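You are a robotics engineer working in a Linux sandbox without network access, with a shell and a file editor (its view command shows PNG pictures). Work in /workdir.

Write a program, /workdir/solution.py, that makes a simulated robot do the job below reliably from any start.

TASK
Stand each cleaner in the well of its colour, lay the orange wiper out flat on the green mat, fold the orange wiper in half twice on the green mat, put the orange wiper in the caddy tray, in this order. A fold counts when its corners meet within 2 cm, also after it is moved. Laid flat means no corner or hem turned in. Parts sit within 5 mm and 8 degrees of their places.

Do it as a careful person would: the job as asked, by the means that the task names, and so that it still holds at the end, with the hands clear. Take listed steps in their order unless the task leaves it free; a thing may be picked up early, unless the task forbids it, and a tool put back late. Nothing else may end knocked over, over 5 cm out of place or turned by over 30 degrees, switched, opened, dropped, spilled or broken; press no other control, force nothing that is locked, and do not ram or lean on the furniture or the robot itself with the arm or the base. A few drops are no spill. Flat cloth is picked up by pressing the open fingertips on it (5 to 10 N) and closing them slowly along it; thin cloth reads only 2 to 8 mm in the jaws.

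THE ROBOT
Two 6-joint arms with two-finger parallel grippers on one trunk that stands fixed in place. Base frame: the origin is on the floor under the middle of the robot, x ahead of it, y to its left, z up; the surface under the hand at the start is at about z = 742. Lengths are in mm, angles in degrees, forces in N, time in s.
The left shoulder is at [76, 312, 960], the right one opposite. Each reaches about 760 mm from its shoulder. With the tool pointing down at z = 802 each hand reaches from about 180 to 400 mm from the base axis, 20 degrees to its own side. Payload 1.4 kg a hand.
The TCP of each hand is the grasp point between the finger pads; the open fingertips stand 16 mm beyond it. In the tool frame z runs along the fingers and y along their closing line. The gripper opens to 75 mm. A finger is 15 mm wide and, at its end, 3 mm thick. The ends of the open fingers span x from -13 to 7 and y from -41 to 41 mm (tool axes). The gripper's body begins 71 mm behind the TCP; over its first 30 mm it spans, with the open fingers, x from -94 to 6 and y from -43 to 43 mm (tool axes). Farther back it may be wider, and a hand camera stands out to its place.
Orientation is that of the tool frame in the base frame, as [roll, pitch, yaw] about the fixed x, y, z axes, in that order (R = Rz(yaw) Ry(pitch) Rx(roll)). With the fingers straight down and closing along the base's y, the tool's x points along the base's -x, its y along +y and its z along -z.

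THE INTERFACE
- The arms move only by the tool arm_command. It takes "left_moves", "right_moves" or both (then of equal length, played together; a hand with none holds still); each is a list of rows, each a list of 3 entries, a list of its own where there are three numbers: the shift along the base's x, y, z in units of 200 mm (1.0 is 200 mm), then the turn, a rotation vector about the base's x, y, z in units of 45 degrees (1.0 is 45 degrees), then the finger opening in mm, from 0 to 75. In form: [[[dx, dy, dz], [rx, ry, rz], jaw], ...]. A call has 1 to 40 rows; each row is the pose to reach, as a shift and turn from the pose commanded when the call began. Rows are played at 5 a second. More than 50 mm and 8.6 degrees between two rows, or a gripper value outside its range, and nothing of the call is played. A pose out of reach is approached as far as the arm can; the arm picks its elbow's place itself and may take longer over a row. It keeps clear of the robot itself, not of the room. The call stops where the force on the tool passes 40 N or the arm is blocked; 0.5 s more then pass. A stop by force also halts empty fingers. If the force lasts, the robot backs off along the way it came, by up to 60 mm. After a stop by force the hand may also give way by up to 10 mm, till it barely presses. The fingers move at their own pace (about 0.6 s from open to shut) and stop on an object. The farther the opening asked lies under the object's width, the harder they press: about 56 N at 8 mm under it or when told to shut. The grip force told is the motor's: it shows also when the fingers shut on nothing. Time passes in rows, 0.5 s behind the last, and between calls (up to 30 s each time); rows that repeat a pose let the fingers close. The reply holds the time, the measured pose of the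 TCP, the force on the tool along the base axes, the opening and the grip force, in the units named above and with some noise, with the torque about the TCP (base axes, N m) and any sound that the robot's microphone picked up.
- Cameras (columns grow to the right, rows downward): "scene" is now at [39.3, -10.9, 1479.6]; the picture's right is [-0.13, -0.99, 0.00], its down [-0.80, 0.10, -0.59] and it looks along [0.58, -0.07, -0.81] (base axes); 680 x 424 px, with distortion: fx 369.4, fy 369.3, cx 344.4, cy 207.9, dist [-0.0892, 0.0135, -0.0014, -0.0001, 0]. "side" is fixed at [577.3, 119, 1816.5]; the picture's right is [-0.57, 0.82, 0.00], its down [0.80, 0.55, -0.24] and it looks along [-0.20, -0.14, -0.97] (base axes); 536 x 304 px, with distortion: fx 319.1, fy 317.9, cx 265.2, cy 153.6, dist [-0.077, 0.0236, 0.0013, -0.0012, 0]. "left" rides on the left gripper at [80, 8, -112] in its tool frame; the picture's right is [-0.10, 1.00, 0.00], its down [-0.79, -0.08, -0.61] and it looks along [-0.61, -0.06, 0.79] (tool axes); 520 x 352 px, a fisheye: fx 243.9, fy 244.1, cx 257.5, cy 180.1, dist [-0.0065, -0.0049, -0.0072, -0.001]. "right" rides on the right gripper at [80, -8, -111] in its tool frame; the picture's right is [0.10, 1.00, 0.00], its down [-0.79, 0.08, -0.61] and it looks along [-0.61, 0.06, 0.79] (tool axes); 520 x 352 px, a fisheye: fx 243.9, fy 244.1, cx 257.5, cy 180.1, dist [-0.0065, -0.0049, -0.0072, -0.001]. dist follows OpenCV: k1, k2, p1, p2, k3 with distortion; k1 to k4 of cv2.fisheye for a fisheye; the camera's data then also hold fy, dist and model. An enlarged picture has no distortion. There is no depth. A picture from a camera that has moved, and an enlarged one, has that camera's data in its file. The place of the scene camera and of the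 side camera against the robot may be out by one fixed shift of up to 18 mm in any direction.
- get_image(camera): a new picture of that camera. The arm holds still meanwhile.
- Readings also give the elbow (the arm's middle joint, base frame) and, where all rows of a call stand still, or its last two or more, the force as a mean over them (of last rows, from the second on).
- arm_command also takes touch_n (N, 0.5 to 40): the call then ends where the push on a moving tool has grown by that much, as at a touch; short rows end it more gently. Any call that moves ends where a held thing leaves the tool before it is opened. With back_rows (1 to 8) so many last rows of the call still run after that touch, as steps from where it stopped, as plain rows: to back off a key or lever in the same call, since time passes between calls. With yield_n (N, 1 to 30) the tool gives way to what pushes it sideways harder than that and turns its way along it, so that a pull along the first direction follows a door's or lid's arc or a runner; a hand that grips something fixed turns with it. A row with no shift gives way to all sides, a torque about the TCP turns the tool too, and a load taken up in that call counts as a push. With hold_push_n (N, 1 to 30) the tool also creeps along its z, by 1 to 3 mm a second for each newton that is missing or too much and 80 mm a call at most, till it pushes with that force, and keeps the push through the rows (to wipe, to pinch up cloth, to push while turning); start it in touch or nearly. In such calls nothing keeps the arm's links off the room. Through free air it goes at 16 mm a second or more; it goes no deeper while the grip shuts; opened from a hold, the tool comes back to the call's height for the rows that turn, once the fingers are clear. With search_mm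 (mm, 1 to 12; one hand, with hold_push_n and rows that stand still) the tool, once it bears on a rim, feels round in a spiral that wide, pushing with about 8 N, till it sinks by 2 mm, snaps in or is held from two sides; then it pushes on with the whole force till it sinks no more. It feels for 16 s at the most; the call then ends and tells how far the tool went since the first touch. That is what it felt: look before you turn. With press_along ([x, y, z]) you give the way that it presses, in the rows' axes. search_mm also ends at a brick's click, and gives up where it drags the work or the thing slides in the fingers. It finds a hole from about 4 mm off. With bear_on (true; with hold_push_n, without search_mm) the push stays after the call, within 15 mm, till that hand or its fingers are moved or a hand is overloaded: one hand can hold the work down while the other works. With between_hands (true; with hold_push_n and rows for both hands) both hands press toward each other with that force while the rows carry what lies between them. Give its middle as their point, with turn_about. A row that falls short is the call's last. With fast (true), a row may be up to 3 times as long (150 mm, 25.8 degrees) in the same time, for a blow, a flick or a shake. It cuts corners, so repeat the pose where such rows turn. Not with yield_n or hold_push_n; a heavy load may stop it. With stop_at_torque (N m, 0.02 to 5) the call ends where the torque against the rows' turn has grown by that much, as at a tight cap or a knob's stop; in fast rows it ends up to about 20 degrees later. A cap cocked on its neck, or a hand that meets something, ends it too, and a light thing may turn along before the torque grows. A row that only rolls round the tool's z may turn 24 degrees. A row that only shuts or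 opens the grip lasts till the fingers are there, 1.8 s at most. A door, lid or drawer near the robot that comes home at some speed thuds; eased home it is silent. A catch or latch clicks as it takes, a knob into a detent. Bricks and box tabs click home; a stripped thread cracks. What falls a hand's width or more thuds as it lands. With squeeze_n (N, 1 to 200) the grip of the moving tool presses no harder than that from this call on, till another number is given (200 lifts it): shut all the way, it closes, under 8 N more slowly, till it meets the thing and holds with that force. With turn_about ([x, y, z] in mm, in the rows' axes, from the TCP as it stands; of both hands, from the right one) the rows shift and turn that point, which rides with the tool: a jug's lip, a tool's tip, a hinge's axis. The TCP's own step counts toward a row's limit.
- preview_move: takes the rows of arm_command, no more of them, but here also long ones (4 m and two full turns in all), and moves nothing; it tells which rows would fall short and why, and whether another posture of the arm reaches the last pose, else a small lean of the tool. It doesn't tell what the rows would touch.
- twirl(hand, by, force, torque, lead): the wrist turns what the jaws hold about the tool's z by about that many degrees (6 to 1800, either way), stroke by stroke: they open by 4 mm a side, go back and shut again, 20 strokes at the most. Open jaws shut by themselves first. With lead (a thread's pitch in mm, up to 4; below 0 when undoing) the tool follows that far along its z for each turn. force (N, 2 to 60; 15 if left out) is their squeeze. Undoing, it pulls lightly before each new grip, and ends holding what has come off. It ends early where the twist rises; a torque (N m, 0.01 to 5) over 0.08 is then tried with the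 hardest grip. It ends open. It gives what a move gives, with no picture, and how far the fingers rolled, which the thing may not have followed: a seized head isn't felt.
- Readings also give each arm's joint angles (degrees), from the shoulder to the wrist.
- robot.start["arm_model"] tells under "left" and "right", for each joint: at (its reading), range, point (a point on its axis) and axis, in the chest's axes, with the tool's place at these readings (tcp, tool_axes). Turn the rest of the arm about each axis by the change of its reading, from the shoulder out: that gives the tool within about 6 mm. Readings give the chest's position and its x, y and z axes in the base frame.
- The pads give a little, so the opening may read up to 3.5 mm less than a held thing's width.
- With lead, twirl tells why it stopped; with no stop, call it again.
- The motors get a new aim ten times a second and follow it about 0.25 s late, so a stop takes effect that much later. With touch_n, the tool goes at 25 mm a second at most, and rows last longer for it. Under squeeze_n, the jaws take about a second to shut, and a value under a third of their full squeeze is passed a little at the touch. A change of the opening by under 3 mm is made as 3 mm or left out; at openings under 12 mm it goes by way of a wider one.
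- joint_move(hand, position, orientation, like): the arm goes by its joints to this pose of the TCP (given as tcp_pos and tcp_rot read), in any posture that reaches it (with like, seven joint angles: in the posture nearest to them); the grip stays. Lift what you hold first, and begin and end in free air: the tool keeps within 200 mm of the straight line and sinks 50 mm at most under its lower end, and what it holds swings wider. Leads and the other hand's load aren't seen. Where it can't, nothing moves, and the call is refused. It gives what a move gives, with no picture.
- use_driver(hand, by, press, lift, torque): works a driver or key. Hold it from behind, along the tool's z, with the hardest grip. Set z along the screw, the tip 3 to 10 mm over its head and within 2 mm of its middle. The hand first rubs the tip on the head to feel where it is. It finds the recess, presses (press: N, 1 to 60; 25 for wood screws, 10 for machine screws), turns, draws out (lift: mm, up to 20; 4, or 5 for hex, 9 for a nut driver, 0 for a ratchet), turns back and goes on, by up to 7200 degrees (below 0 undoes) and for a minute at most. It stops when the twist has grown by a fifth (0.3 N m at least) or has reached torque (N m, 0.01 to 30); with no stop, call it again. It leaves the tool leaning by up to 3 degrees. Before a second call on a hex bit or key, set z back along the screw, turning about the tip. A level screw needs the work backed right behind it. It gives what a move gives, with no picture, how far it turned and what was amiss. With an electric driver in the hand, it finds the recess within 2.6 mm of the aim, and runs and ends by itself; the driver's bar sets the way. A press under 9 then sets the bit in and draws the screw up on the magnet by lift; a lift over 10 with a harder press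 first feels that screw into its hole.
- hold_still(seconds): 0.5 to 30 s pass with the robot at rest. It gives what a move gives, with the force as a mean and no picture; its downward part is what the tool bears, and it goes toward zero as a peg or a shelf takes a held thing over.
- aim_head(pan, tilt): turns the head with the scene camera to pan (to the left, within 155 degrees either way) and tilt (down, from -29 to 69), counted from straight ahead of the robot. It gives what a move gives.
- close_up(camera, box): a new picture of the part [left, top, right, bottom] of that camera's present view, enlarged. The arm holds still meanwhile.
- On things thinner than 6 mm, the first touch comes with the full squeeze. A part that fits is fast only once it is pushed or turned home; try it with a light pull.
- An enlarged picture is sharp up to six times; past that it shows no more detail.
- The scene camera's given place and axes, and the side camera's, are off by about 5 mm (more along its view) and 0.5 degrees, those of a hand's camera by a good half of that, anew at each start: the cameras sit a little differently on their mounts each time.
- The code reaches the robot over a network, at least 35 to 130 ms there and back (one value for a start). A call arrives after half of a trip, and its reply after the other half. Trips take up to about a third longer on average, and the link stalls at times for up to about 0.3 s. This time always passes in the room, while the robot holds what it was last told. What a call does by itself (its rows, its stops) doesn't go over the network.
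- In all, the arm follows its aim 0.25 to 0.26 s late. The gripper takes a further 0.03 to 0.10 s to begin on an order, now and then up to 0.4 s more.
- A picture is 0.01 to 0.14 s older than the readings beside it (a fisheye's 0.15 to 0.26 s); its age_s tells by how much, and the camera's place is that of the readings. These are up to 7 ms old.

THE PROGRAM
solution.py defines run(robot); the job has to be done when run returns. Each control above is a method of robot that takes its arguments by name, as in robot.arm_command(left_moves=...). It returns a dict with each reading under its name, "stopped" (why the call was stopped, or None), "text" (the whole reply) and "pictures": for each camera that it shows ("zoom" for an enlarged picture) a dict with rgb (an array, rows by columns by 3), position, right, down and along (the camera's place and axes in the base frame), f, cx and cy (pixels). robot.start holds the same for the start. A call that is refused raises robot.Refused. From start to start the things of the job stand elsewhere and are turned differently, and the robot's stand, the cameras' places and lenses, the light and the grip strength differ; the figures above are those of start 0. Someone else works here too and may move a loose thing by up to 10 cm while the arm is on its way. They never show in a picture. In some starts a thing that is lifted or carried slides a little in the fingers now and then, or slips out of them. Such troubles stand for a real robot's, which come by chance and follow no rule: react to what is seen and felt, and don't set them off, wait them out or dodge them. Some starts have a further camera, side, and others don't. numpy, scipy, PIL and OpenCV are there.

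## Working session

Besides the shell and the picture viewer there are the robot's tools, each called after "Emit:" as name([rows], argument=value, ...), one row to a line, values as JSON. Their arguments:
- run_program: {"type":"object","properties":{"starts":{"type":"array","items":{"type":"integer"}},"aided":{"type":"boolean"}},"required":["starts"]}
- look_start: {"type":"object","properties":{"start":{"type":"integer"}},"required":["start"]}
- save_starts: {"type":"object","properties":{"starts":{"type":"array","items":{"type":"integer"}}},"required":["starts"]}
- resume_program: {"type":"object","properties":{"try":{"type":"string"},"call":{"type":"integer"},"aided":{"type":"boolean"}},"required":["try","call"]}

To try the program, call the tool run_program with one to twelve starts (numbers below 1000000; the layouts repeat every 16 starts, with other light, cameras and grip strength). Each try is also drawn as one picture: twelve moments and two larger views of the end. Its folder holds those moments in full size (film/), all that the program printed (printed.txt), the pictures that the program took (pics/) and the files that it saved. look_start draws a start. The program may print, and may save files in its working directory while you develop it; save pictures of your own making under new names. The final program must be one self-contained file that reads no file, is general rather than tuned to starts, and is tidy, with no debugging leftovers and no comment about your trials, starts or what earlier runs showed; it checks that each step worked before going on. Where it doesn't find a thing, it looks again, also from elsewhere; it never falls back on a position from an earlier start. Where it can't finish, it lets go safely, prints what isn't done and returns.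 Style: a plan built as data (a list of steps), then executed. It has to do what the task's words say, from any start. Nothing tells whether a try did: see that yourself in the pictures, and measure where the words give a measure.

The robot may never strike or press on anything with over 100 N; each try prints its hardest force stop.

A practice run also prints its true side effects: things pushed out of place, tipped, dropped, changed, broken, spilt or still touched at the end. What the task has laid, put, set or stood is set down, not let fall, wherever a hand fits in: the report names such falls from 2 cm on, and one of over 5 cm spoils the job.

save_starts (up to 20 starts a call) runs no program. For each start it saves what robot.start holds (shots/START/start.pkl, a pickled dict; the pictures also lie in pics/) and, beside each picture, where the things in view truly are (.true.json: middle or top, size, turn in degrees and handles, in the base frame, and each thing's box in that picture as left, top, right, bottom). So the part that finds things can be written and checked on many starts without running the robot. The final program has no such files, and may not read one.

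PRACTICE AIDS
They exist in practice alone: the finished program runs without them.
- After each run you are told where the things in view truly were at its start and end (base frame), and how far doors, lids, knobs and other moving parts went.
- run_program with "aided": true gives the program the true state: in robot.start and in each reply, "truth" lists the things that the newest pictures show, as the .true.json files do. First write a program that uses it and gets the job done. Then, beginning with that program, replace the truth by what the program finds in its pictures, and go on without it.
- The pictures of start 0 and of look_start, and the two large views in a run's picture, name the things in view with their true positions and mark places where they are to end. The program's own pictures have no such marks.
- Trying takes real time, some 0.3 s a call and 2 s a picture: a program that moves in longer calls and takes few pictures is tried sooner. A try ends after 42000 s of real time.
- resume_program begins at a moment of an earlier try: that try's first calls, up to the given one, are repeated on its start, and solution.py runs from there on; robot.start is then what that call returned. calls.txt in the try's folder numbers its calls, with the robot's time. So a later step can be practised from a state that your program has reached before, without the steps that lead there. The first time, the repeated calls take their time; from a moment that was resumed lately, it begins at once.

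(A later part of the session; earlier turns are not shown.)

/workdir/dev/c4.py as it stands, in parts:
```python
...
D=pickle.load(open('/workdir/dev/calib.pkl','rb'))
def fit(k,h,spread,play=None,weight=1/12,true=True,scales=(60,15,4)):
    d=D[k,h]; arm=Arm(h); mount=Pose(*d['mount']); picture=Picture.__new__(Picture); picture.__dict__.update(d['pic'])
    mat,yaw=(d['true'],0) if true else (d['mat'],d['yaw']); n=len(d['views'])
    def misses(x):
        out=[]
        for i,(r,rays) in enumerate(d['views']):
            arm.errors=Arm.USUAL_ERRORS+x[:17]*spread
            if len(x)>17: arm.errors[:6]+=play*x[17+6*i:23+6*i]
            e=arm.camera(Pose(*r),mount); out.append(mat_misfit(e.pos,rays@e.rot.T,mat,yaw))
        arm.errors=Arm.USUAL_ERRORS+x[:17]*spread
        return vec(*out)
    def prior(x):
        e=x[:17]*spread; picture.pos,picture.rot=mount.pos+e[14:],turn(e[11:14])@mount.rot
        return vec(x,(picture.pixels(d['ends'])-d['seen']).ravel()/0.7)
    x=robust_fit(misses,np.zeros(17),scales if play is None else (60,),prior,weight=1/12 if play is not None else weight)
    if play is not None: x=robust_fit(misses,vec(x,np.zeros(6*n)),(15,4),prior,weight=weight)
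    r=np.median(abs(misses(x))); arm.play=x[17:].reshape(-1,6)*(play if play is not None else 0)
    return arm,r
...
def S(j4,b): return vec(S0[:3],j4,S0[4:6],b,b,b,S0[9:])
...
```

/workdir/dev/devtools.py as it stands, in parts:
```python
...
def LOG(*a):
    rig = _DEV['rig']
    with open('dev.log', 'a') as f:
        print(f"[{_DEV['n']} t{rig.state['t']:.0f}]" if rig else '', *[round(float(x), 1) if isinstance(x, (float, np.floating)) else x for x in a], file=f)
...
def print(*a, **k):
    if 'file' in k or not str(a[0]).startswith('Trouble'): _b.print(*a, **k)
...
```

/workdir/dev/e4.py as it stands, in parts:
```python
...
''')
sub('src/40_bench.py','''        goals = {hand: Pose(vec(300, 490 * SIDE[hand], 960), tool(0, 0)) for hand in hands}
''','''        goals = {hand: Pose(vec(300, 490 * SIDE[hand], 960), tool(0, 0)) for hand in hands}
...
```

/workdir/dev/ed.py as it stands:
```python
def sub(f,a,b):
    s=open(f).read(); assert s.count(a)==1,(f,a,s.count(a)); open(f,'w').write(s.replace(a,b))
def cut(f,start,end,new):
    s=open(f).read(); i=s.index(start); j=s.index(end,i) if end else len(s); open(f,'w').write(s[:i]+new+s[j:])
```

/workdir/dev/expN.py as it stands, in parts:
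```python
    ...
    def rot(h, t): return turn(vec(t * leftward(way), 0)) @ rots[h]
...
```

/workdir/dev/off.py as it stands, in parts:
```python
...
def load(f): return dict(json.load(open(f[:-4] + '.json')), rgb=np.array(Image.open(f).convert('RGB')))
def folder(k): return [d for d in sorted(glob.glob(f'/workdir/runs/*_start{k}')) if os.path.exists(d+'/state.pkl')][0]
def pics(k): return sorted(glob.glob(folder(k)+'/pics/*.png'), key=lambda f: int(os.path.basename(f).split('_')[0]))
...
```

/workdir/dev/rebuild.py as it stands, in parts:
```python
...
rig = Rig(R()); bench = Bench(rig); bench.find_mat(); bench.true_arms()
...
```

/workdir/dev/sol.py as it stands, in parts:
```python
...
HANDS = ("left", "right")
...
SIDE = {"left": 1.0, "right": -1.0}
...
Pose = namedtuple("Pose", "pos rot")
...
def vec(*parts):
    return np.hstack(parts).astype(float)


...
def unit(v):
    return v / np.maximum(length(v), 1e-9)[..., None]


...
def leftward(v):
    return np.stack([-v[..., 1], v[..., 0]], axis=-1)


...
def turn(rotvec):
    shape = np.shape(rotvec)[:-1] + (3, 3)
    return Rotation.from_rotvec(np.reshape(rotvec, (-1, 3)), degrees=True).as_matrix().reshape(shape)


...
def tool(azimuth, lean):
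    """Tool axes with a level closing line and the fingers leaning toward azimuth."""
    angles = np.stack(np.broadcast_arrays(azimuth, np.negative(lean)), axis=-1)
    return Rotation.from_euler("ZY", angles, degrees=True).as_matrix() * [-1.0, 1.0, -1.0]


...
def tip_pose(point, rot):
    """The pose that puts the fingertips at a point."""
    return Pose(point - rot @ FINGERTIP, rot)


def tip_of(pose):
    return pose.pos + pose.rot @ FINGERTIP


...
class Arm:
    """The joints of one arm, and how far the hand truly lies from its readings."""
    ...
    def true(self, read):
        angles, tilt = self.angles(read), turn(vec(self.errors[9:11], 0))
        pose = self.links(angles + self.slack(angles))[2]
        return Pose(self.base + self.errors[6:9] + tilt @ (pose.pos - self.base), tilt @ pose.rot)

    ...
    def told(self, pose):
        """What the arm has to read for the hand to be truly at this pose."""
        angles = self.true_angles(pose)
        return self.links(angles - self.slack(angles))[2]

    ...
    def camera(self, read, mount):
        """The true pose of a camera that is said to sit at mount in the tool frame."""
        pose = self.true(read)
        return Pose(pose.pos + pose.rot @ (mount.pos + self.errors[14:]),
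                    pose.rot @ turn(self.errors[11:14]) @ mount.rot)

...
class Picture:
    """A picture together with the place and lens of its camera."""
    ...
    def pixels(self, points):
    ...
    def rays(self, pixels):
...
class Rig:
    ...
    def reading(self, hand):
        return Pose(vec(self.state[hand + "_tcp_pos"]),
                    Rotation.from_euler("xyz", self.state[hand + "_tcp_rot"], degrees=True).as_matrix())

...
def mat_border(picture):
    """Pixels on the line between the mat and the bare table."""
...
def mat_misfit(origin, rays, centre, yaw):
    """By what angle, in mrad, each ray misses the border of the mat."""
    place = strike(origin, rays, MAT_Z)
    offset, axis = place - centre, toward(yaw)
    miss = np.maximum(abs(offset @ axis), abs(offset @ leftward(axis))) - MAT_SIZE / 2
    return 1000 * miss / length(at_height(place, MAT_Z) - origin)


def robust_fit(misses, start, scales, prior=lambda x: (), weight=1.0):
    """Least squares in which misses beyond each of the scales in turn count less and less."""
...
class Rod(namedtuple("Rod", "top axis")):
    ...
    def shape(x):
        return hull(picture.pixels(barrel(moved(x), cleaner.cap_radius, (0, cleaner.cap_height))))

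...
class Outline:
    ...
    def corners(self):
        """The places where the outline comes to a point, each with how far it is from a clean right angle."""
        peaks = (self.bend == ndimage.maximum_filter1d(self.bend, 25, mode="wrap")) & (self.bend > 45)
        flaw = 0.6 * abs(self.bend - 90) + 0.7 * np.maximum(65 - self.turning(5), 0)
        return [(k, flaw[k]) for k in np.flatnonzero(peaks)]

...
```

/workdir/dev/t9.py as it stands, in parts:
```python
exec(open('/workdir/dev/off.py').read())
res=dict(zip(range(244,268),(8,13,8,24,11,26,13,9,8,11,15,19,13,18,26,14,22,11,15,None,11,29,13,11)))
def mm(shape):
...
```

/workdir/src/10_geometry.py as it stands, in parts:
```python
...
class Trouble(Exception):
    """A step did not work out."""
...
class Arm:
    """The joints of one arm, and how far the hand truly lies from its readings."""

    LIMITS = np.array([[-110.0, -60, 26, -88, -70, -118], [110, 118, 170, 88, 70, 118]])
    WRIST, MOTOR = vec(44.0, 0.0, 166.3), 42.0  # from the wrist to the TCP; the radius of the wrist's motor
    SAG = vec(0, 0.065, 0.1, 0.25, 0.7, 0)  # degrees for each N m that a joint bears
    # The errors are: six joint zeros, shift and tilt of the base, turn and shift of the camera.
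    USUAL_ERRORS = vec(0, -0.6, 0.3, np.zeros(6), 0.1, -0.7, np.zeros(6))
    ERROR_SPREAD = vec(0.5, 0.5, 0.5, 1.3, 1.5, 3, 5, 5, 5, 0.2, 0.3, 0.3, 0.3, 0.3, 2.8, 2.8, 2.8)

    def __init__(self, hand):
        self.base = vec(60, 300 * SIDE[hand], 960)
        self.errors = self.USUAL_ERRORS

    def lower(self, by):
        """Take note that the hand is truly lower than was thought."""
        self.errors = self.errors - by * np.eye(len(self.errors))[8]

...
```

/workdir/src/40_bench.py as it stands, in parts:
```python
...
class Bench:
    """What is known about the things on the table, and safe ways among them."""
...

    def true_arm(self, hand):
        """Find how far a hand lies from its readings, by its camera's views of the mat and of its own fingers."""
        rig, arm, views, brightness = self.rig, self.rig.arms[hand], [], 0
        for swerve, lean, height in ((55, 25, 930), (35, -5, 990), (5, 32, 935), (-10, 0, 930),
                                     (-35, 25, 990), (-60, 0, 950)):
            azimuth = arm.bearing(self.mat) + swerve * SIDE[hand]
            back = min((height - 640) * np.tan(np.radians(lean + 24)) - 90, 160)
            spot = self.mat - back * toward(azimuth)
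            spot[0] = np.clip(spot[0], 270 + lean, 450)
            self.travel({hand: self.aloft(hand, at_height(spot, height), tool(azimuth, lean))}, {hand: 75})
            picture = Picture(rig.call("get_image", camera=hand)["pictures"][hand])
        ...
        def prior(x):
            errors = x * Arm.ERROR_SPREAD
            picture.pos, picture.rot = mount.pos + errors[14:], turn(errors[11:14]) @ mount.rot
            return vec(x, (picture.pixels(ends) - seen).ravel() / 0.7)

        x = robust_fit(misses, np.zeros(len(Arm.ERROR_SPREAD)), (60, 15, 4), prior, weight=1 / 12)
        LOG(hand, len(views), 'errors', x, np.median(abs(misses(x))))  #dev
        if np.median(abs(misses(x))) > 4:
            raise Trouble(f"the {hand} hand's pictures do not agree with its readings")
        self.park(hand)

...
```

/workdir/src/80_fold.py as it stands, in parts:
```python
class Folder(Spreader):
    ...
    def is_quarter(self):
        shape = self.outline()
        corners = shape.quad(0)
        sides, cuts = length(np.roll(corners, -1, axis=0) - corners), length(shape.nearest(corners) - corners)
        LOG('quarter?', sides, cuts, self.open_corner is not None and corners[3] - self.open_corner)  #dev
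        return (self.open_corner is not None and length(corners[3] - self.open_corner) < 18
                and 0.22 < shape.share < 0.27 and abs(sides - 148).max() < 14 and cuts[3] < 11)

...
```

```bash
cd /workdir; cat > dev/c5.py <<'P'
__name__='x'; exec(open('/workdir/dev/c4.py').read())
h=sys.argv[1]; V=dict(b=dict(spread=S(3,15)),gls=dict(spread=S(3,15),play=.25,weight=1/4)); R={}
for k in sorted(range(244,280),key=lambda k:(k%16,k)):
    d=D[k,h]; m=Pose(*d['mount']); arms={'old':Arm(h)}; arms['old'].errors=d['old']
    for n,kw in V.items(): arms[n]=fit(k,h,true=False,**kw)[0]
    P=pics(k); F=[P[i+(h=='right')] for i,f in enumerate(P[:-1]) if f.endswith('left.png') and P[i+1].endswith('right.png') and i>40]
    held=[]
    for f in F[-1:]:
        q=Picture(load(f)); rot=q.rot@m.rot.T; r=Pose(q.pos-rot@m.pos,rot); rays=q.rays(mat_border(q)[::2])@q.rot
        if len(rays)<20: continue
        a=arms['gls']; cam=a.camera(r,m); tip=tip_of(a.true(r))
        def misses(x): R_=turn(x[3:]); return mat_misfit(tip+x[:3]+R_@(cam.pos-tip),rays@(R_@cam.rot).T,d['mat'],d['yaw'])
        x=robust_fit(misses,np.zeros(6),(60,15,4),lambda x:x/vec(30,30,30,.6,.6,.6),weight=1/2)
        J=np.array([(misses(x+.01*e)-misses(x))/.01 for e in np.eye(6)]).T/2; sd=np.sqrt(np.diag(np.linalg.inv(J.T@J+np.diag(vec(30,30,30,.6,.6,.6)**-2))))[:3]
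        held=[np.where(sd<1.5,tip+x[:3]-tip_of(a.true(r)),np.nan) for a in arms.values()]
    R[k]=({n:a.errors for n,a in arms.items()},held)
pickle.dump(R,open(f'/workdir/dev/c5{h}.pkl','wb'))
P
(python dev/c5.py left &  python dev/c5.py right; wait); cat > dev/c6.py <<'P'
exec(open('/workdir/dev/off.py').read())
for h in HANDS:
    R=pickle.load(open(f'/workdir/dev/c5{h}.pkl','rb')); A=[];Dd=[]
    for k,(E,held) in R.items():
        arms={}
        for n,e in E.items(): arms[n]=Arm(h); arms[n].errors=e
        P=[tip_pose(vec(x,-130+140*SIDE[h],744),tool(-90*SIDE[h],5)) for x in (260,390)]
        dd=np.array([[tip_of(arms[n].true(arms['old'].told(p)))-tip_of(p) for p in P] for n in ('b','gls')]); Dd.append(dd)
        print(h[0],k%16,k,E['gls'][[3,4,6,7,8]].round().astype(int),'b',dd[0,1].round().astype(int),'gls',dd[1,1].round().astype(int),*[v.round() for v in held])
        if held: A.append(held)
    A=np.array(A); print('held mean',np.nanmean(A,0),'\nstd',np.nanstd(A,0),np.isfinite(A).sum(0)[0]); print('median shift',np.median(Dd,0))
P
python dev/c6.py
```

```text
l 0 256 [-1 -1 -4 -6  2] b [-1  1  0] gls [ 3 -1  3] [nan nan nan] [nan nan nan] [nan nan nan]
l 0 272 [-1 -1  1  5  4] b [-1  2  1] gls [4 0 2] [nan nan nan] [nan nan nan] [nan nan nan]
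l 1 257 [ 0 -1  9  8 -1] b [0 1 1] gls [ 2 -1  0] [nan nan nan] [nan nan nan] [nan nan nan]
l 1 273 [ 0 -1  1  1 -1] b [0 0 0] gls [ 0 -1  3] [nan nan nan] [nan nan nan] [nan nan nan]
l 2 258 [ -3   1  -6 -12   5] b [-1  0  1] gls [1 1 0] [nan nan nan] [nan nan nan] [nan nan nan]
l 2 274 [-3  1 -9 -3  5] b [-6  3  5] gls [-1  1  3] [nan  2. nan] [nan -1. nan] [nan  1. nan]
l 3 259 [ 4  0 15 -4 -1] b [ 1 -1  0] gls [ 3 -3  0] [nan nan nan] [nan nan nan] [nan nan nan]
l 3 275 [ 4  0 21 -4 -3] b [ 1 -1  0] gls [ 4 -3  3] [nan nan nan] [nan nan nan] [nan nan nan]
l 4 244 [ 1  2  5 -8  1] b [ 0 -1  0] gls [ 3 -3  7] [nan nan nan] [nan nan nan] [nan nan nan]
l 4 260 [ 1  2 -1  0  2] b [0 0 0] gls [-2  2  2] [nan nan nan] [nan nan nan] [nan nan nan]
l 4 276 [ 1  2 -1 -6  0] b [0 0 0] gls [ 2 -1  3] [nan nan nan] [nan nan nan] [nan nan nan]
l 5 245 [ 3 -1 16  3  2] b [1 0 0] gls [ 2  0 -1] [nan nan nan] [nan nan nan] [nan nan nan]
l 5 261 [ 2 -1  8  2 -3] b [ 1  0 -1] gls [ 1  2 -2] [nan nan nan] [nan nan nan] [nan nan nan]
l 5 277 [ 3 -1 22 -1  1] b [ 3  0 -2] gls [ 2 -2 -3] [nan -2. -8.] [nan -1. -7.] [nan -0. -5.]
l 6 246 [ -1  -1  -1 -10  -1] b [-1  0  1] gls [ 2 -5  4] [nan nan nan] [nan nan nan] [nan nan nan]
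l 6 262 [-1 -1  0  6  0] b [-1  1  0] gls [ 1 -3  3] [nan nan nan] [nan nan nan] [nan nan nan]
l 6 278 [-1 -1 -3  5  0] b [-2  2  0] gls [ 1 -2  3] [nan nan nan] [nan nan nan] [nan nan nan]
l 7 247 [ 1  1  3 -9  1] b [1 0 0] gls [ 0 -4  1] [ 1. -6. -1.] [ 1. -6. -2.] [ 1. -2. -3.]
l 7 263 [1 1 1 3 4] b [0 1 1] gls [ 2 -2  3]
l 7 279 [ 1  1 15  2  1] b [1 0 0] gls [2 0 0]
l 8 248 [ -3  -1 -11   0   2] b [-8  7 -7] gls [-4 -1 -2] [nan  2. nan] [nan -5. nan] [nan  3. nan]
l 8 264 [ -3  -1 -12  11   1] b [-3  3 -2] gls [ 1 -3  4] [nan -2. nan] [nan -5. nan] [nan  1. nan]
l 9 249 [ 3  2  9 -4 -4] b [ 1 -3  2] gls [ 0  1 -2] [nan -0. nan] [nan  2. nan] [nan -1. nan]
l 9 265 [ 3  2 12 -2 -2] b [2 0 0] gls [ 0 -1 -3] [-0. -1. -7.] [-2. -1. -7.] [-1. -1. -5.]
l 10 250 [ 0 -1  7 -6  0] b [0 0 1] gls [ 2 -3  2] [nan nan nan] [nan nan nan] [nan nan nan]
l 10 266 [ 0 -1  0 -6  1] b [0 0 0] gls [ 0 -1  3] [nan nan nan] [nan nan nan] [nan nan nan]
l 11 251 [ 0  0  1 -9  0] b [0 0 0] gls [ 2 -2  3] [nan -3. nan] [nan -3. nan] [nan -1. nan]
l 11 267 [ 0  0 -1 -7  1] b [0 0 1] gls [ 3 -1  2] [nan -2. nan] [nan -2. nan] [nan -0. nan]
l 12 252 [-2  1 -7 -5  4] b [-2  2 -1] gls [ 1 -2  5] [nan -3. nan] [nan -5. nan] [nan -1. nan]
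l 12 268 [ -2   1 -13   2   5] b [-3  3 -2] gls [2 0 4] [nan  0. nan] [nan -2. nan] [nan -0. nan]
l 13 253 [-1  2 -8 -3  0] b [-2  1  0] gls [ 0 -1  0] [nan nan nan] [nan nan nan] [nan nan nan]
l 13 269 [-1  2 -5 -4  1] b [-1  0  0] gls [-2  0 -1] [nan nan nan] [nan nan nan] [nan nan nan]
l 14 254 [ 0  0 -8  5  3] b [-1  1  0] gls [2 0 2] [nan -1. nan] [nan -2. nan] [nan -1. nan]
l 14 270 [ 0  0 16 11  4] b [0 1 0] gls [ 3  2 -2] [nan -0. nan] [nan -2. nan] [nan -2. nan]
l 15 255 [ -4   2 -16  -3   5] b [-3  0  1] gls [1 2 6] [nan nan nan] [nan nan nan] [nan nan nan]
l 15 271 [ -3   2 -20  -2   3] b [-3  1  0] gls [-1  3 -1] [nan  3. -5.] [nan  2. -4.] [nan -1. -4.]
held mean [[ 0.4 -1.  -5.4]
 [-0.6 -2.1 -5. ]
 [ 0.1 -0.4 -4.1]] 
std [[0.9 2.2 2.5]
 [1.4 2.5 2.2]
 [1.  1.3 1. ]] [ 2 14  4]
median shift [[[-0.3  0.4  0.4]
  [-0.4  0.3  0. ]]

 [[ 1.7 -1.3  1.4]
  [ 1.6 -1.   2.1]]]
r 0 256 [ -2  -3 -35   1  32] b [0 0 0] gls [-22   8  31] [-2.  1. -2.] [-1.  1. -2.] [ 20.  -7. -33.]
r 0 272 [-1 -2 -2  9 -2] b [ 0  1 -2] gls [0 0 0] [-1.  1. -0.] [-1.  0.  1.] [-2.  1. -0.]
r 1 257 [ 1  0 12  2  0] b [ 1  0 -1] gls [1 0 1] [ 4.  0. -2.] [ 3.  0. -1.] [ 3.  1. -3.]
r 1 273 [ 1  0  0 -6  0] b [0 0 0] gls [ 1 -2  0] [-18.   3.  52.] [-18.   3.  52.] [-20.   4.  52.]
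r 2 258 [ 0 -2  1 -7  0] b [ 0  0 -1] gls [ 1 -1  3] [ 3. -0.  1.] [2. 0. 2.] [ 0.  1. -2.]
r 2 274 [ 0 -2  3  3  0] b [0 0 0] gls [ 2 -3  3] [ 1. -2.  2.] [ 1. -2.  2.] [-1.  1. -0.]
r 3 259 [ 1  0  7 -2 -1] b [ 1  0 -1] gls [3 0 2] [4. 0. 3.] [3. 0. 3.] [1. 0. 1.]
r 3 275 [ 1  0 13 -2 -1] b [0 0 0] gls [4 0 2] [nan -2. -0.] [nan -2. -0.] [nan -1. -2.]
r 4 244 [-1  1  0 -6  0] b [0 0 0] gls [2 2 1] [-1.  3. -0.] [-0.  4.  0.] [-3.  1. -1.]
r 4 260 [-1  2 -5  2  3] b [-1  0  0] gls [ 1 -1  3] [-1. -1. -1.] [ 0. -1. -1.] [-1.  0. -3.]
r 4 276 [-1  1 -5 -3  1] b [-1  0  0] gls [1 0 2] [ 0. -0.  1.] [ 1. -0.  1.] [-1. -0. -2.]
r 5 245 [ 1 -2 11  5  0] b [ 1  0 -1] gls [ 1 -3  1] [ 1. -2. -3.] [-0. -2. -2.] [-0.  1. -4.]
r 5 261 [ 1 -2  2  5 -1] b [ 0  0 -1] gls [ 1 -1  1] [ 1. -0. -1.] [ 1. -0. -0.] [ 0.  1. -2.]
r 5 277 [ 1 -2 12  2 -1] b [1 0 0] gls [ 2 -2 -1] [ 2. -1. -2.] [ 2. -1. -1.] [ 1.  1. -0.]
r 6 246 [ 1 -2  7 -4  2] b [0 0 0] gls [ 2 -1  2] [ 0. -1. -1.] [-0. -1. -1.] [-1. -0. -3.]
r 6 262 [ 1 -1  9 11  0] b [0 0 0] gls [-1 -1  0] [ 3. -1. -3.] [ 2. -1. -3.] [ 4.  1. -3.]
r 6 278 [ 1 -2 10  9  0] b [1 0 0] gls [ 1  0 -2] [-0.  0. -4.] [-1.  0. -4.] [-2.  0. -2.]
r 7 247 [ 10   3  35 -11  -4] b [10 -2 -8] gls [13  0 -5] [ 9. -1. -5.] [-1.  1.  2.] [-3. -0. -0.]
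r 7 263 [10  2 33  0 -6] b [ 9  5 -6] gls [15  1 -6]
r 7 279 [ 9  2 48  2 -8] b [ 25 -11 -16] gls [ 24  -1 -16]
r 8 248 [-2 -1 -3  5  2] b [-1  0  0] gls [-3  2 -1] [-4.  0. -3.] [-3.  0. -4.] [-2. -2. -2.]
r 8 264 [-2 -1 -5 14  4] b [-1  1  1] gls [-4  2  2] [-3.  1. -3.] [-2. -0. -3.] [ 1. -2. -5.]
r 9 249 [-2 -1 -7  4  0] b [-1  0  0] gls [ 0  1 -1] [-0.  2. -4.] [ 1.  2. -4.] [ 0.  2. -3.]
r 9 265 [-2 -1 -6  7  0] b [-1  1  0] gls [0 2 2] [-1.  2.  1.] [1. 2. 0.] [-0.  0. -2.]
r 10 250 [-5  0 -9 -4  0] b [-3  0 -1] gls [ 1  0 -5] [-3. -0. -5.] [-0.  0. -4.] [-3.  0.  0.]
r 10 266 [ -5   0 -19  -6   1] b [-2  0  0] gls [0 2 1] [-3.  2. -0.] [-0.  2.  0.] [-2.  0. -1.]
r 11 251 [ 0  1  1 -7  1] b [1 0 0] gls [1 0 2] [ 3.  1. -1.] [ 3.  1. -1.] [ 2.  1. -3.]
r 11 267 [ 0  1  5 -5  2] b [0 0 0] gls [ 5  0 -1] [nan  0. -6.] [nan  0. -6.] [nan  1. -5.]
r 12 252 [-1 -1 -2  0  1] b [0 0 0] gls [-1  0  0] [nan -1. -3.] [nan -1. -3.] [nan -1. -3.]
r 12 268 [ -1  -1 -10   9   1] b [-2  1  1] gls [-3  1 -1] [-0.  1. -4.] [ 2.  0. -5.] [ 2. -1. -3.]
r 13 253 [ 3  1 18  5 -1] b [ 1  0 -1] gls [ 2 -1  1] [ 0. -2. -1.] [-1. -2. -1.] [-2. -0. -2.]
r 13 269 [ 3  0 15  2  1] b [ 1  0 -1] gls [2 0 3] [ 1. -1. -0.] [-0. -1.  0.] [-1. -1. -3.]
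r 14 254 [ -2   1 -16   0   2] b [-1  0  0] gls [-2  2  1] [ 0.  1. -3.] [ 1.  1. -4.] [ 2. -1. -5.]
r 14 270 [-1  1 11  6  1] b [0 0 0] gls [0 1 1] [ 0.  0. -0.] [ 0.  0. -1.] [ 0. -1. -2.]
r 15 255 [-1  2  3 -4  1] b [0 0 0] gls [ 2 -1  0] [ 0. -1. -1.] [ 0. -1. -1.] [-1.  0. -2.]
r 15 271 [-1  2 -6 -4  2] b [-1  0  1] gls [2 0 2] [-1.  1. -2.] [ 0.  1. -2.] [-3.  1. -3.]
held mean [[-0.1  0.1 -0.1]
 [-0.2  0.2  0.3]
 [-0.4  0.  -1.4]] 
std [[ 4.2  1.3  9.4]
 [ 3.6  1.3  9.3]
 [ 5.4  1.7 10.8]] [31 34 34]
median shift [[[ 0.1 -0.1 -0. ]
  [ 0.1 -0.  -0.2]]

 [[ 1.1 -0.3  0.8]
  [ 1.1 -0.3  0.8]]]
```

```bash
cd /workdir; sed -i 's/arm.errors=Arm.USUAL_ERRORS+x\[:17\]\*spread/arm.errors=Arm.USUAL_ERRORS+x[:17]*spread+x[3]*spread[3]*vec(np.zeros(6),corr,np.zeros(8))/; s/scales=(60,15,4)):/scales=(60,15,4),corr=(0,0,0)):/' dev/c4.py; cat > dev/c7.py <<'P'
__name__='x'; exec(open('/workdir/dev/c4.py').read())
h=sys.argv[1]; C=(3.9,0,-.6); V=dict(c=dict(spread=S(3,5),corr=C),c8=dict(spread=S(3,5),corr=C,scales=(60,15,7)),cw=dict(spread=S(3,5),corr=C,weight=1/20),g=dict(spread=S(3,6),corr=C,play=.25,weight=1/6)); R=pickle.load(open(f'/workdir/dev/c5{h}.pkl','rb')); A=[]
for k,(E,held) in R.items():
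    arms={}
    for n in ('gls','old'): arms[n]=Arm(h); arms[n].errors=E[n]
    res=[]
    for n,kw in V.items(): arms[n],r=fit(k,h,true=False,**kw); res.append(r)
    P=[tip_pose(vec(x,-130+140*SIDE[h],744),tool(-90*SIDE[h],5)) for x in (260,390)]+[tip_pose(vec(450,200*(h=='left'),840),tool(0,30))]
    dd=np.array([[tip_of(arms[n].true(arms['g'].told(p)))-tip_of(p) for p in P] for n in ('gls','old','c','c8','cw')]); A.append(dd)
    if abs(dd[1:]).max()>6.5: print(h[0],k%16,k,*dd[:,1].round().astype(int),np.array(res))
A=np.array(A); print(h,'rms vs g\n',np.sqrt((A**2).mean((0,2))),'\nwithout 7\n',np.sqrt((A[[k%16!=7 for k in R]]**2).mean((0,2))),'c-old',np.sqrt(((A[:,2]-A[:,1])[[k%16!=7 for k in R]]**2).mean((0,1))))
P
(python dev/c7.py left > /tmp/l.txt &  python dev/c7.py right > /tmp/r.txt; wait); cat /tmp/l.txt /tmp/r.txt
```

```text
l 2 274 [ 1 -1  1] [ 3 -1 -2] [-4  1  0] [-3  2  2] [-4  1  0] [1.4 1.5 2.3 0.3]
l 4 244 [ 1 -1  1] [-3  2 -7] [-3  1 -7] [-3  1 -7] [-2  2 -6] [1.4 1.4 1.7 0.3]
l 8 248 [0 0 0] [5 1 2] [-4  8 -4] [-3  7 -5] [0 4 0] [1.3 1.9 1.3 0.3]
l 8 264 [ 0  2 -1] [-1  5 -5] [-4  7 -6] [-4  7 -6] [-2  1 -3] [1.2 1.3 1.4 0.2]
left rms vs g
 [[0.7 1.2 0.6]
 [2.3 2.3 2.4]
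 [2.4 2.7 2.2]
 [2.3 2.7 2.4]
 [1.9 1.8 1.8]] 
without 7
 [[0.7 1.2 0.6]
 [2.4 2.2 2.4]
 [2.5 2.8 2.3]
 [2.4 2.7 2.4]
 [2.  1.8 1.9]] c-old [2.8 1.7 1.2]
r 7 247 [-1 -1  1] [-14   0   6] [-4 -2 -2] [-3 -1 -3] [-7  2 -1] [2.  2.1 2.3 0.3]
r 7 263 [-1  0  0] [-17  -1   7] [-4 -4 -1] [-3 -1  3] [-5  4 -2] [1.7 3.3 2.3 0.3]
r 7 279 [-1  0  0] [-26   1  16] [-1 -8  1] [ 0 -8  1] [-12  -3   6] [1.8 2.  1.7 0.3]
right rms vs g
 [[3.8 1.5 5.4]
 [6.  1.5 3.6]
 [1.8 2.  1.7]
 [1.7 1.8 1.9]
 [3.2 1.5 1.6]] 
without 7
 [[3.9 1.6 5.6]
 [1.9 1.4 1.8]
 [1.7 1.3 1.7]
 [1.6 1.4 1.8]
 [1.9 1.2 1.1]] c-old [1.1 0.2 0.5]
```

```bash
cd /workdir; cat > dev/c8.py <<'P'
__name__='x'; exec(open('/workdir/dev/c4.py').read())
for h in HANDS:
    R=pickle.load(open(f'/workdir/dev/c5{h}.pkl','rb')); K=[k for k in R if k!=256]
    E=np.array([R[k][0]['gls']-Arm.USUAL_ERRORS for k in K]); B=E[:,6:9]-np.array([vec(D[k,h]['mat']-D[k,h]['true'],0) for k in K])
    X=np.c_[E[:,3:6],np.ones(len(E))]; c=np.linalg.lstsq(X,B,rcond=None)[0]; print(h,'\n',c,(B-X@c).std(0),(E[:,6:9]-X@c).std(0),'\n',E.std(0))
P
python dev/c8.py; cat dev/t9.py; sed -i 's/range(244,268)/range(244,279)/' dev/t9.py; python dev/t9.py 2>&1 | tail -36
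```

```text
left 
 [[ 3.6 -0.1 -0.7]
 [-1.6 -1.9  0.3]
 [-0.5  0.3 -0.1]
 [ 1.9 -0.8  1. ]] [1.5 1.3 1.8] [4.8 4.9 1.8] 
 [ 0.2  0.1  0.1  2.1  1.2  2.  10.3  5.6  2.3  0.   0.1  0.1  0.1  0.1  2.4  1.5  2.8]
right 
 [[ 3.8  0.  -0.6]
 [ 0.3 -2.3  0.1]
 [-0.1  0.5 -0. ]
 [ 2.7  0.8  0.3]] [1.2 1.  1.3] [5.2 4.6 1.3] 
 [ 0.2  0.1  0.1  3.2  1.4  2.6 13.6  5.9  2.2  0.   0.1  0.1  0.1  0.1  1.7  1.7  2.2]
exec(open('/workdir/dev/off.py').read())
res=dict(zip(range(244,268),(8,13,8,24,11,26,13,9,8,11,15,19,13,18,26,14,22,11,15,None,11,29,13,11)))
def mm(shape):
    c=shape.quad(0); return length(np.roll(c,-1,axis=0)-c).round().astype(int), length(shape.nearest(c)-c).round().astype(int)
def sethand(rig,h,f):
    d=load(f); q=Picture(d); m=rig.mounts[h]; rot=q.rot@m.rot.T; rig.state[h+'_tcp_pos']=q.pos-rot@m.pos; rig.state[h+'_tcp_rot']=Rotation.from_matrix(rot).as_euler('xyz',degrees=True); return rig.placed(h,d)
if __name__=='__main__':
  for k in res:
    if not res[k]: continue
    rig,bench,w=world(k); S=stages(k); O=lambda n:Outline(rig.placed('scene',load(S[n])))
    f,h,q=O('flat'),O('half'),O('quarter'); P={hd:sethand(rig,hd,S[hd]) for hd in HANDS}; rig.look=lambda c:P[c]
    c=f.quad(0); ahead=leftward(unit(c[:2].mean(0)-c[2:].mean(0)))
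    hc=h.quad(0); sk=[round(float(wrap(heading(hc[1]-hc[0])-heading(hc[2]-hc[1])+90))),round(float(wrap(heading(hc[2]-hc[3])-heading(hc[2]-hc[1])+90)))]
    print(k,f'{res[k]:2d} | {f.share:.3f}',*mm(f),[round(w.overhang(hd,ahead)) for hd in HANDS],f'| {h.share:.3f}',*mm(h),sk,f'| {q.share:.3f}',mm(q)[1][3])
244  8 | 0.977 [297 294 289 296] [10 10  6  4] [-7, 0] | 0.502 [150 298 149 297] [ 8 13  2  7] [-3, -2] | 0.260 1
245 13 | 0.987 [296 291 298 294] [3 6 4 3] [-3, -3] | 0.503 [156 296 143 298] [ 5 14  1  5] [-2, -3] | 0.253 6
246  8 | 0.976 [295 290 292 295] [3 3 6 7] [-14, -2] | 0.495 [149 289 150 296] [ 4 11  1 13] [0, -3] | 0.251 3
247 24 | 0.995 [298 290 299 297] [4 6 4 4] [10, -9] | 0.513 [154 298 149 298] [ 8 10  1  5] [-1, -1] | 0.253 1
248 11 | 0.960 [294 284 290 295] [9 0 4 3] [-2, -8] | 0.489 [146 291 147 296] [ 5 10  1  6] [1, -1] | 0.246 4
249 26 | 0.988 [297 294 296 293] [5 4 1 4] [-2, 0] | 0.506 [151 299 149 298] [ 4 14  1  3] [-1, -1] | 0.251 1
250 13 | 0.975 [295 292 295 294] [6 6 6 4] [-8, -7] | 0.500 [151 296 145 298] [ 4 11  2  4] [-1, -2] | 0.257 4
251  9 | 0.981 [295 290 297 293] [5 4 3 5] [-4, -1] | 0.497 [146 293 150 299] [5 9 0 7] [1, -1] | 0.252 5
252  8 | 0.966 [299 291 288 287] [4 2 4 1] [-11, 2] | 0.485 [150 285 144 296] [7 9 1 8] [1, -3] | 0.249 2
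253 11 | 0.985 [298 287 297 298] [3 2 4 7] [-2, -1] | 0.509 [152 294 150 301] [ 6 11  2  7] [1, -2] | 0.259 2
254 15 | 0.986 [297 288 295 297] [ 5  3  1 10] [-3, -2] | 0.499 [150 290 147 303] [ 6 10  1  5] [2, -3] | 0.257 8
255 19 | 0.938 [295 272 285 296] [ 1  5  5 13] [-6, -5] | 0.479 [145 282 145 298] [6 6 1 8] [3, -4] | 0.251 2
256 13 | 0.963 [293 285 289 295] [4 4 3 4] [-1, 0] | 0.493 [150 290 145 299] [9 7 1 8] [0, -4] | 0.245 2
257 18 | 0.960 [275 290 301 297] [5 3 6 7] [-4, 2] | 0.500 [150 300 145 296] [ 3 13  1  6] [-3, -2] | 0.250 1
258 26 | 0.969 [280 295 299 294] [ 3  1  5 14] [2, -3] | 0.508 [152 298 147 302] [ 9 13  1  6] [-1, -3] | 0.253 6
259 14 | 0.992 [302 289 293 298] [5 4 4 5] [-10, 2] | 0.511 [152 298 148 303] [ 5 12  1  8] [0, -3] | 0.255 5
260 22 | 0.986 [298 289 296 295] [6 8 5 2] [-4, 5] | 0.504 [150 296 147 302] [ 7 12  0  5] [0, -2] | 0.249 5
261 11 | 0.985 [298 292 296 292] [7 5 5 5] [-5, -6] | 0.500 [154 298 143 294] [ 4 14  2  3] [-2, -1] | 0.249 4
262 15 | 0.963 [277 290 298 300] [ 6  1  5 10] [-12, -10] | 0.494 [148 293 147 302] [11 11  5 11] [0, -3] | 0.257 3
264 11 | 0.990 [295 294 296 296] [8 3 5 5] [-4, 0] | 0.502 [147 294 153 297] [ 3 10  1  8] [1, 0] | 0.257 4
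Traceback (most recent call last):
  File "/workdir/dev/t9.py", line 14, in <module>
    print(k,f'{res[k]:2d} | {f.share:.3f}',*mm(f),[round(w.overhang(hd,ahead)) for hd in HANDS],f'| {h.share:.3f}',*mm(h),sk,f'| {q.share:.3f}',mm(q)[1][3])
                                                         ~~~~~~~~~~^^^^^^^^^^
  File "<string>", line 1791, in overhang
Trouble: the right hand's camera does not show a whole, smooth edge
```

```bash
cd /workdir; cat > dev/e1.py <<'P'
from ed import *
sub('src/10_geometry.py','''    ERROR_SPREAD = vec(0.5, 0.5, 0.5, 1.3, 1.5, 3, 5, 5, 5, 0.2, 0.3, 0.3, 0.3, 0.3, 2.8, 2.8, 2.8)
''','''    ERROR_SPREAD = np.diag(vec(0.5, 0.5, 0.5, 3, 1.5, 3, 6, 6, 4, 0.2, 0.3, 0.3, 0.3, 0.3, 2.8, 2.8, 2.8))
    ERROR_SPREAD[3:5, 6:9] = (11, 0, -2), (0, -3, 0)  # an error in the wrist turns the fingertips more than it moves them
    PLAY = 0.25  # degrees by which a joint's error differs from one move to the next
''')
cut('src/40_bench.py','''        def misses(x):
            arm.errors = Arm.USUAL_ERRORS''','''            raise Trouble(f"the {hand} hand's pictures do not agree''','''        count = len(Arm.USUAL_ERRORS)

        def errors(x):
            return Arm.USUAL_ERRORS + x[:count] @ Arm.ERROR_SPREAD

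        def misses(x):
            found = []
            for (read, mount, rays), play in zip(views, x[count:].reshape(len(views), -1)):
                arm.errors = errors(x) + Arm.PLAY * np.pad(play, (0, count - len(play)))
                eye = arm.camera(read, mount)
                found.append(mat_misfit(eye.pos, rays @ eye.rot.T, self.mat, self.mat_yaw))
            return vec(*found)

        def prior(x):
            picture.pos, picture.rot = mount.pos + errors(x)[14:], turn(errors(x)[11:14]) @ mount.rot
            return vec(x, (picture.pixels(ends) - seen).ravel() / 0.7)

        x = robust_fit(misses, np.zeros(count), (60, 15), prior, weight=1 / 12)
        x = robust_fit(misses, vec(x, np.zeros(6 * len(views))), (10, 4), prior, weight=1 / 6)
        misfit, arm.errors = np.median(abs(misses(x))), errors(x)
        LOG(hand, len(views), 'errors', x, misfit)  #dev
        if misfit > 3:
''')
P
cat dev/ed.py; PYTHONPATH=dev python dev/e1.py; sed -n '/def true_arm(/,/def true_arms/p' src/40_bench.py | tail -36; grep -n "ERROR_SPREAD\|USUAL_ERRORS" src/*.py; ls runs/*/calib_right.pkl | wc -l
```

```text
def sub(f,a,b):
    s=open(f).read(); assert s.count(a)==1,(f,a,s.count(a)); open(f,'w').write(s.replace(a,b))
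def cut(f,start,end,new):
    s=open(f).read(); i=s.index(start); j=s.index(end,i) if end else len(s); open(f,'w').write(s[:i]+new+s[j:])
            border = mat_border(picture)[::3]
            if len(border) > 40:
                views.append((rig.reading(hand), rig.mount(hand, picture), picture.rays(border) @ picture.rot))
        if len(views) < 3:
            raise Trouble(f"the {hand} hand's camera does not show the mat")
        picture.pos, picture.rot = mount = rig.mount(hand, picture)
        ends = np.array([vec(5, side * (rig.width(hand) / 2 + 2.5), 16) for side in (-1, 1)])
        seen = np.array([finger_end(brightness, near) for near in picture.pixels(ends)])
        KEEP('calib_' + hand, dict(views=views, brightness=brightness, picture=picture.__dict__, ends=ends, seen=seen, mat=self.mat, yaw=self.mat_yaw))  #dev

        count = len(Arm.USUAL_ERRORS)

        def errors(x):
            return Arm.USUAL_ERRORS + x[:count] @ Arm.ERROR_SPREAD

        def misses(x):
            found = []
            for (read, mount, rays), play in zip(views, x[count:].reshape(len(views), -1)):
                arm.errors = errors(x) + Arm.PLAY * np.pad(play, (0, count - len(play)))
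                eye = arm.camera(read, mount)
                found.append(mat_misfit(eye.pos, rays @ eye.rot.T, self.mat, self.mat_yaw))
            return vec(*found)

        def prior(x):
            picture.pos, picture.rot = mount.pos + errors(x)[14:], turn(errors(x)[11:14]) @ mount.rot
            return vec(x, (picture.pixels(ends) - seen).ravel() / 0.7)

        x = robust_fit(misses, np.zeros(count), (60, 15), prior, weight=1 / 12)
        x = robust_fit(misses, vec(x, np.zeros(6 * len(views))), (10, 4), prior, weight=1 / 6)
        misfit, arm.errors = np.median(abs(misses(x))), errors(x)
        LOG(hand, len(views), 'errors', x, misfit)  #dev
        if misfit > 3:
            raise Trouble(f"the {hand} hand's pictures do not agree with its readings")
        self.park(hand)

    def true_arms(self):
src/10_geometry.py:124:    USUAL_ERRORS = vec(0, -0.6, 0.3, np.zeros(6), 0.1, -0.7, np.zeros(6))
src/10_geometry.py:125:    ERROR_SPREAD = np.diag(vec(0.5, 0.5, 0.5, 3, 1.5, 3, 6, 6, 4, 0.2, 0.3, 0.3, 0.3, 0.3, 2.8, 2.8, 2.8))
src/10_geometry.py:126:    ERROR_SPREAD[3:5, 6:9] = (11, 0, -2), (0, -3, 0)  # an error in the wrist turns the fingertips more than it moves them
src/10_geometry.py:131:        self.errors = self.USUAL_ERRORS
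src/40_bench.py:180:        count = len(Arm.USUAL_ERRORS)
src/40_bench.py:183:            return Arm.USUAL_ERRORS + x[:count] @ Arm.ERROR_SPREAD
290
```

```bash
cd /workdir; cat > dev/e1.py <<'P'
from ed import *
s=open('src/40_bench.py').read()
i=s.index("\n        count = len(Arm.USUAL_ERRORS)"); j=s.index("        if misfit > 3:")
body=s[i:j]
s=s[:i]+s[j:].replace("        if misfit > 3:","        if self.fit_arm(rig.arms[hand], views, picture, ends, seen) > 3:")
s=s.replace("rig, arm, views, brightness = self.rig, self.rig.arms[hand], [], 0","rig, arm, views, brightness = self.rig, self.rig.arms[hand], [], 0").replace("self.fit_arm(rig.arms[hand],","self.fit_arm(arm,")
body=body.replace("\n        count = len(Arm.USUAL_ERRORS)","        count, mount = len(Arm.USUAL_ERRORS), Pose(picture.pos, picture.rot)")
body=body.replace("(read, mount, rays)","(read, rays)")
s=s.replace("views.append((rig.reading(hand), rig.mount(hand, picture), picture.rays(border) @ picture.rot))","views.append((rig.reading(hand), rig.mount(hand, picture), picture.rays(border) @ picture.rot))")
body=body.replace("(read, rays)","(read, seat, rays)").replace("arm.camera(read, mount)","arm.camera(read, seat)").replace("LOG(hand, len(views)","LOG(len(views)")
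s=s.replace("    def true_arm(self, hand):",'''    def fit_arm(self, arm, views, picture, ends, seen):
        """Give the arm the errors that explain its views and where its fingers' ends are seen; tell the misfit."""
'''+body+"        return misfit\n\n    def true_arm(self, hand):")
open('src/40_bench.py','w').write(s)
sub('src/80_fold.py','''        LOG('quarter?', sides, cuts,''','''        juts = [((corners[k] - shape.points) @ leftward(unit(corners[k - 3] - corners[k]))).max() for k in (2, 3)]
        LOG('quarter?', juts, sides, cuts,''')
sub('src/80_fold.py','''abs(sides - 148).max() < 14 and cuts[3] < 11)''','''abs(sides - 148).max() < 14 and cuts[3] < 11 and max(juts) < 8)''')
P
PYTHONPATH=dev python dev/e1.py; sed -n '/def fit_arm(/,/def true_arms/p' src/40_bench.py | grep -v '#dev$'
cat > dev/c9.py <<'P'
import os; os.environ['OMP_NUM_THREADS']=os.environ['OPENBLAS_NUM_THREADS']='1'
exec(open('/workdir/dev/off.py').read())
import time
h=sys.argv[1]; D=pickle.load(open('/workdir/dev/calib.pkl','rb')); bench=Bench.__new__(Bench); items={}
for f in sorted(glob.glob(f'/workdir/runs/*/calib_{h}.pkl')):
    try: d=pickle.load(open(f,'rb'))
    except Exception: continue
    k=int(f.split('_start')[1].split('/')[0])
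    if len(d['views'])>=3 and 'seen' in d and len(d['views'][0])==3 and k>60: items[k]=dict(d,pic=d['picture'],views=[(Pose(*r),Pose(*m),y) for r,m,y in d['views']],brightness=None)
for k in range(244,280): d=D[k,h]; items[k]=dict(d,views=[(Pose(*r),Pose(*d['mount']),y) for r,y in d['views']])
MATS={k%16:D[k,h]['true'] for k in range(244,260)}; R={}
for k,d in items.items():
    p=Picture.__new__(Picture); p.__dict__.update(d['pic']); bench.mat,bench.mat_yaw=d['mat'],d['yaw']; a=Arm(h); t=time.time()
    m=bench.fit_arm(a,d['views'],p,d['ends'],d['seen']); q=tip_pose(vec(390,-130+140*SIDE[h],744),tool(-90*SIDE[h],5))
    R[k]=(m,time.time()-t,tip_of(a.true(q))-tip_of(q)-vec(d['mat']-MATS[k%16],0),len(d['views']))
    if k>=244: 
        f=folder(k)+f'/errors_{h}.pkl'; pickle.dump(a.errors,open(f,'wb'))
dev=[]
for L in range(16):
    K=[k for k in R if k%16==L]; E=np.array([R[k][2] for k in K]); med=np.median(E,0); dev+=list(E-med)
    print(h[0],L,len(K),med,(E-med).std(0),[(k,(R[k][2]-med).round().tolist(),round(R[k][0],2),R[k][3]) for k in K if abs(R[k][2]-med).max()>5 or R[k][0]>.8])
print(np.std(dev,0),max(r[0] for r in R.values()),max(r[1] for r in R.values()))
P
(timeout 280 python dev/c9.py left > /tmp/l.txt 2>&1 &  timeout 280 python dev/c9.py right > /tmp/r.txt 2>&1; wait); cat /tmp/l.txt /tmp/r.txt
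```

```text
    def fit_arm(self, arm, views, picture, ends, seen):
        """Give the arm the errors that explain its views and where its fingers' ends are seen; tell the misfit."""
        count, mount = len(Arm.USUAL_ERRORS), Pose(picture.pos, picture.rot)

        def errors(x):
            return Arm.USUAL_ERRORS + x[:count] @ Arm.ERROR_SPREAD

        def misses(x):
            found = []
            for (read, seat, rays), play in zip(views, x[count:].reshape(len(views), -1)):
                arm.errors = errors(x) + Arm.PLAY * np.pad(play, (0, count - len(play)))
                eye = arm.camera(read, seat)
                found.append(mat_misfit(eye.pos, rays @ eye.rot.T, self.mat, self.mat_yaw))
            return vec(*found)

        def prior(x):
            picture.pos, picture.rot = mount.pos + errors(x)[14:], turn(errors(x)[11:14]) @ mount.rot
            return vec(x, (picture.pixels(ends) - seen).ravel() / 0.7)

        x = robust_fit(misses, np.zeros(count), (60, 15), prior, weight=1 / 12)
        x = robust_fit(misses, vec(x, np.zeros(6 * len(views))), (10, 4), prior, weight=1 / 6)
        misfit, arm.errors = np.median(abs(misses(x))), errors(x)
        return misfit

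    def true_arm(self, hand):
        """Find how far a hand lies from its readings, by its camera's views of the mat and of its own fingers."""
        rig, arm, views, brightness = self.rig, self.rig.arms[hand], [], 0
        for swerve, lean, height in ((55, 25, 930), (35, -5, 990), (5, 32, 935), (-10, 0, 930),
                                     (-35, 25, 990), (-60, 0, 950)):
            azimuth = arm.bearing(self.mat) + swerve * SIDE[hand]
            back = min((height - 640) * np.tan(np.radians(lean + 24)) - 90, 160)
            spot = self.mat - back * toward(azimuth)
            spot[0] = np.clip(spot[0], 270 + lean, 450)
            self.travel({hand: self.aloft(hand, at_height(spot, height), tool(azimuth, lean))}, {hand: 75})
            picture = Picture(rig.call("get_image", camera=hand)["pictures"][hand])
            brightness = np.maximum(brightness, picture.rgb.max(axis=-1))
            border = mat_border(picture)[::3]
            if len(border) > 40:
                views.append((rig.reading(hand), rig.mount(hand, picture), picture.rays(border) @ picture.rot))
        if len(views) < 3:
            raise Trouble(f"the {hand} hand's camera does not show the mat")
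        picture.pos, picture.rot = mount = rig.mount(hand, picture)
        ends = np.array([vec(5, side * (rig.width(hand) / 2 + 2.5), 16) for side in (-1, 1)])
        seen = np.array([finger_end(brightness, near) for near in picture.pixels(ends)])
        if self.fit_arm(arm, views, picture, ends, seen) > 3:
            raise Trouble(f"the {hand} hand's pictures do not agree with its readings")
        self.park(hand)

    def true_arms(self):
```

```bash
cd /workdir; sed -i 's/ and k>60:/ and k>int(sys.argv[2]):/; s/^    if k>=244: $/    print(k,*R[k],file=sys.stderr,flush=True)\n    if k>=244:/' dev/c9.py; (timeout 100 python dev/c9.py left 999 > /tmp/l.txt 2>/tmp/le.txt &  timeout 100 python dev/c9.py right 999 > /tmp/r.txt 2>/tmp/re.txt; wait); cat /tmp/l.txt /tmp/r.txt; tail -3 /tmp/re.txt
```

```text
l 0 2 [ 0.9 -1.9  1.4] [0.  0.6 1.1] []
l 1 2 [-2.6  5.4 -1.8] [1.4 0.5 0.7] []
l 2 2 [ 4.6 -7.7  5.1] [1.2 0.9 0.3] []
l 3 2 [ 1.9 15.3 -2.7] [0.6 0.2 0.6] []
l 4 3 [1.8 4.6 0.8] [0.2 0.4 0.4] []
l 5 3 [ 0.8 12.   0.1] [0.8 0.6 1.3] []
l 6 3 [-3.1 -0.7  0.1] [0.3 1.  1.1] []
l 7 3 [3.7 7.7 1.1] [0.7 1.  0.8] []
l 8 2 [-5.6 -8.2  1.1] [0.1 0.2 0.1] []
l 9 2 [ 5.  12.9 -1.2] [0.2 0.3 1.1] []
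l 10 2 [-0.4  1.5 -1.8] [0.6 0.8 0.4] []
l 11 2 [ 4.4  0.5 -0.5] [0.4 0.4 0.6] []
l 12 2 [-0.4 -1.8  3.3] [0.4 1.5 0.4] []
l 13 2 [ 2.4 -2.   2. ] [0.9 0.6 0. ] []
l 14 2 [0.9 2.8 2.3] [0.4 0.7 0.7] []
l 15 2 [ 0.1 -9.4  6.3] [0.6 0.6 0.3] []
[0.7 0.8 0.8] 0.3796351211593356 2.8671979904174805
r 0 2 [2.2 0.5 3.8] [0.5 0.6 1.2] []
r 1 2 [-4.4 -3.6  2.3] [0.8 0.  0.1] []
r 2 2 [-1.2 -2.6  3.1] [0.6 0.4 0. ] []
r 3 2 [-2.4 -2.9  0.6] [0.1 0.5 0.7] []
r 4 3 [0.6 0.9 3. ] [0.2 0.6 0.2] []
r 5 3 [-0.9 -3.6  2.1] [0.9 0.6 0.6] []
r 6 3 [ 1.1 -1.5  2.8] [0.2 0.2 0.7] []
r 7 3 [-8.  -6.8 -4.9] [0.3 0.4 0.9] []
r 8 2 [5.3 3.9 5.3] [0.  0.3 0.8] []
r 9 2 [2.3 0.5 4.3] [0.1 0.6 0.1] []
r 10 2 [2.9 3.5 5. ] [0.4 0.5 0.3] []
r 11 2 [-2.9 -1.9  2.5] [2.1 0.4 0.1] []
r 12 2 [3.8 2.3 3.5] [0.6 0.4 0.2] []
r 13 2 [ 1.3 -1.1  0.8] [1.1 0.1 1. ] []
r 14 2 [1.4 1.7 3.7] [0.  0.9 0.4] []
r 15 2 [-1.  -1.1  2.5] [0.  0.1 0.5] []
[0.7 0.5 0.6] 0.3661614590589892 2.6091084480285645
277 0.29616009195398724 1.6401889324188232 [-1.8 -3.6  1.6] 6
278 0.30911484563251423 1.6793651580810547 [ 1.4 -1.8  2.1] 6
279 0.33229971977796485 1.8430607318878174 [-8.1 -7.2 -6. ] 6
```

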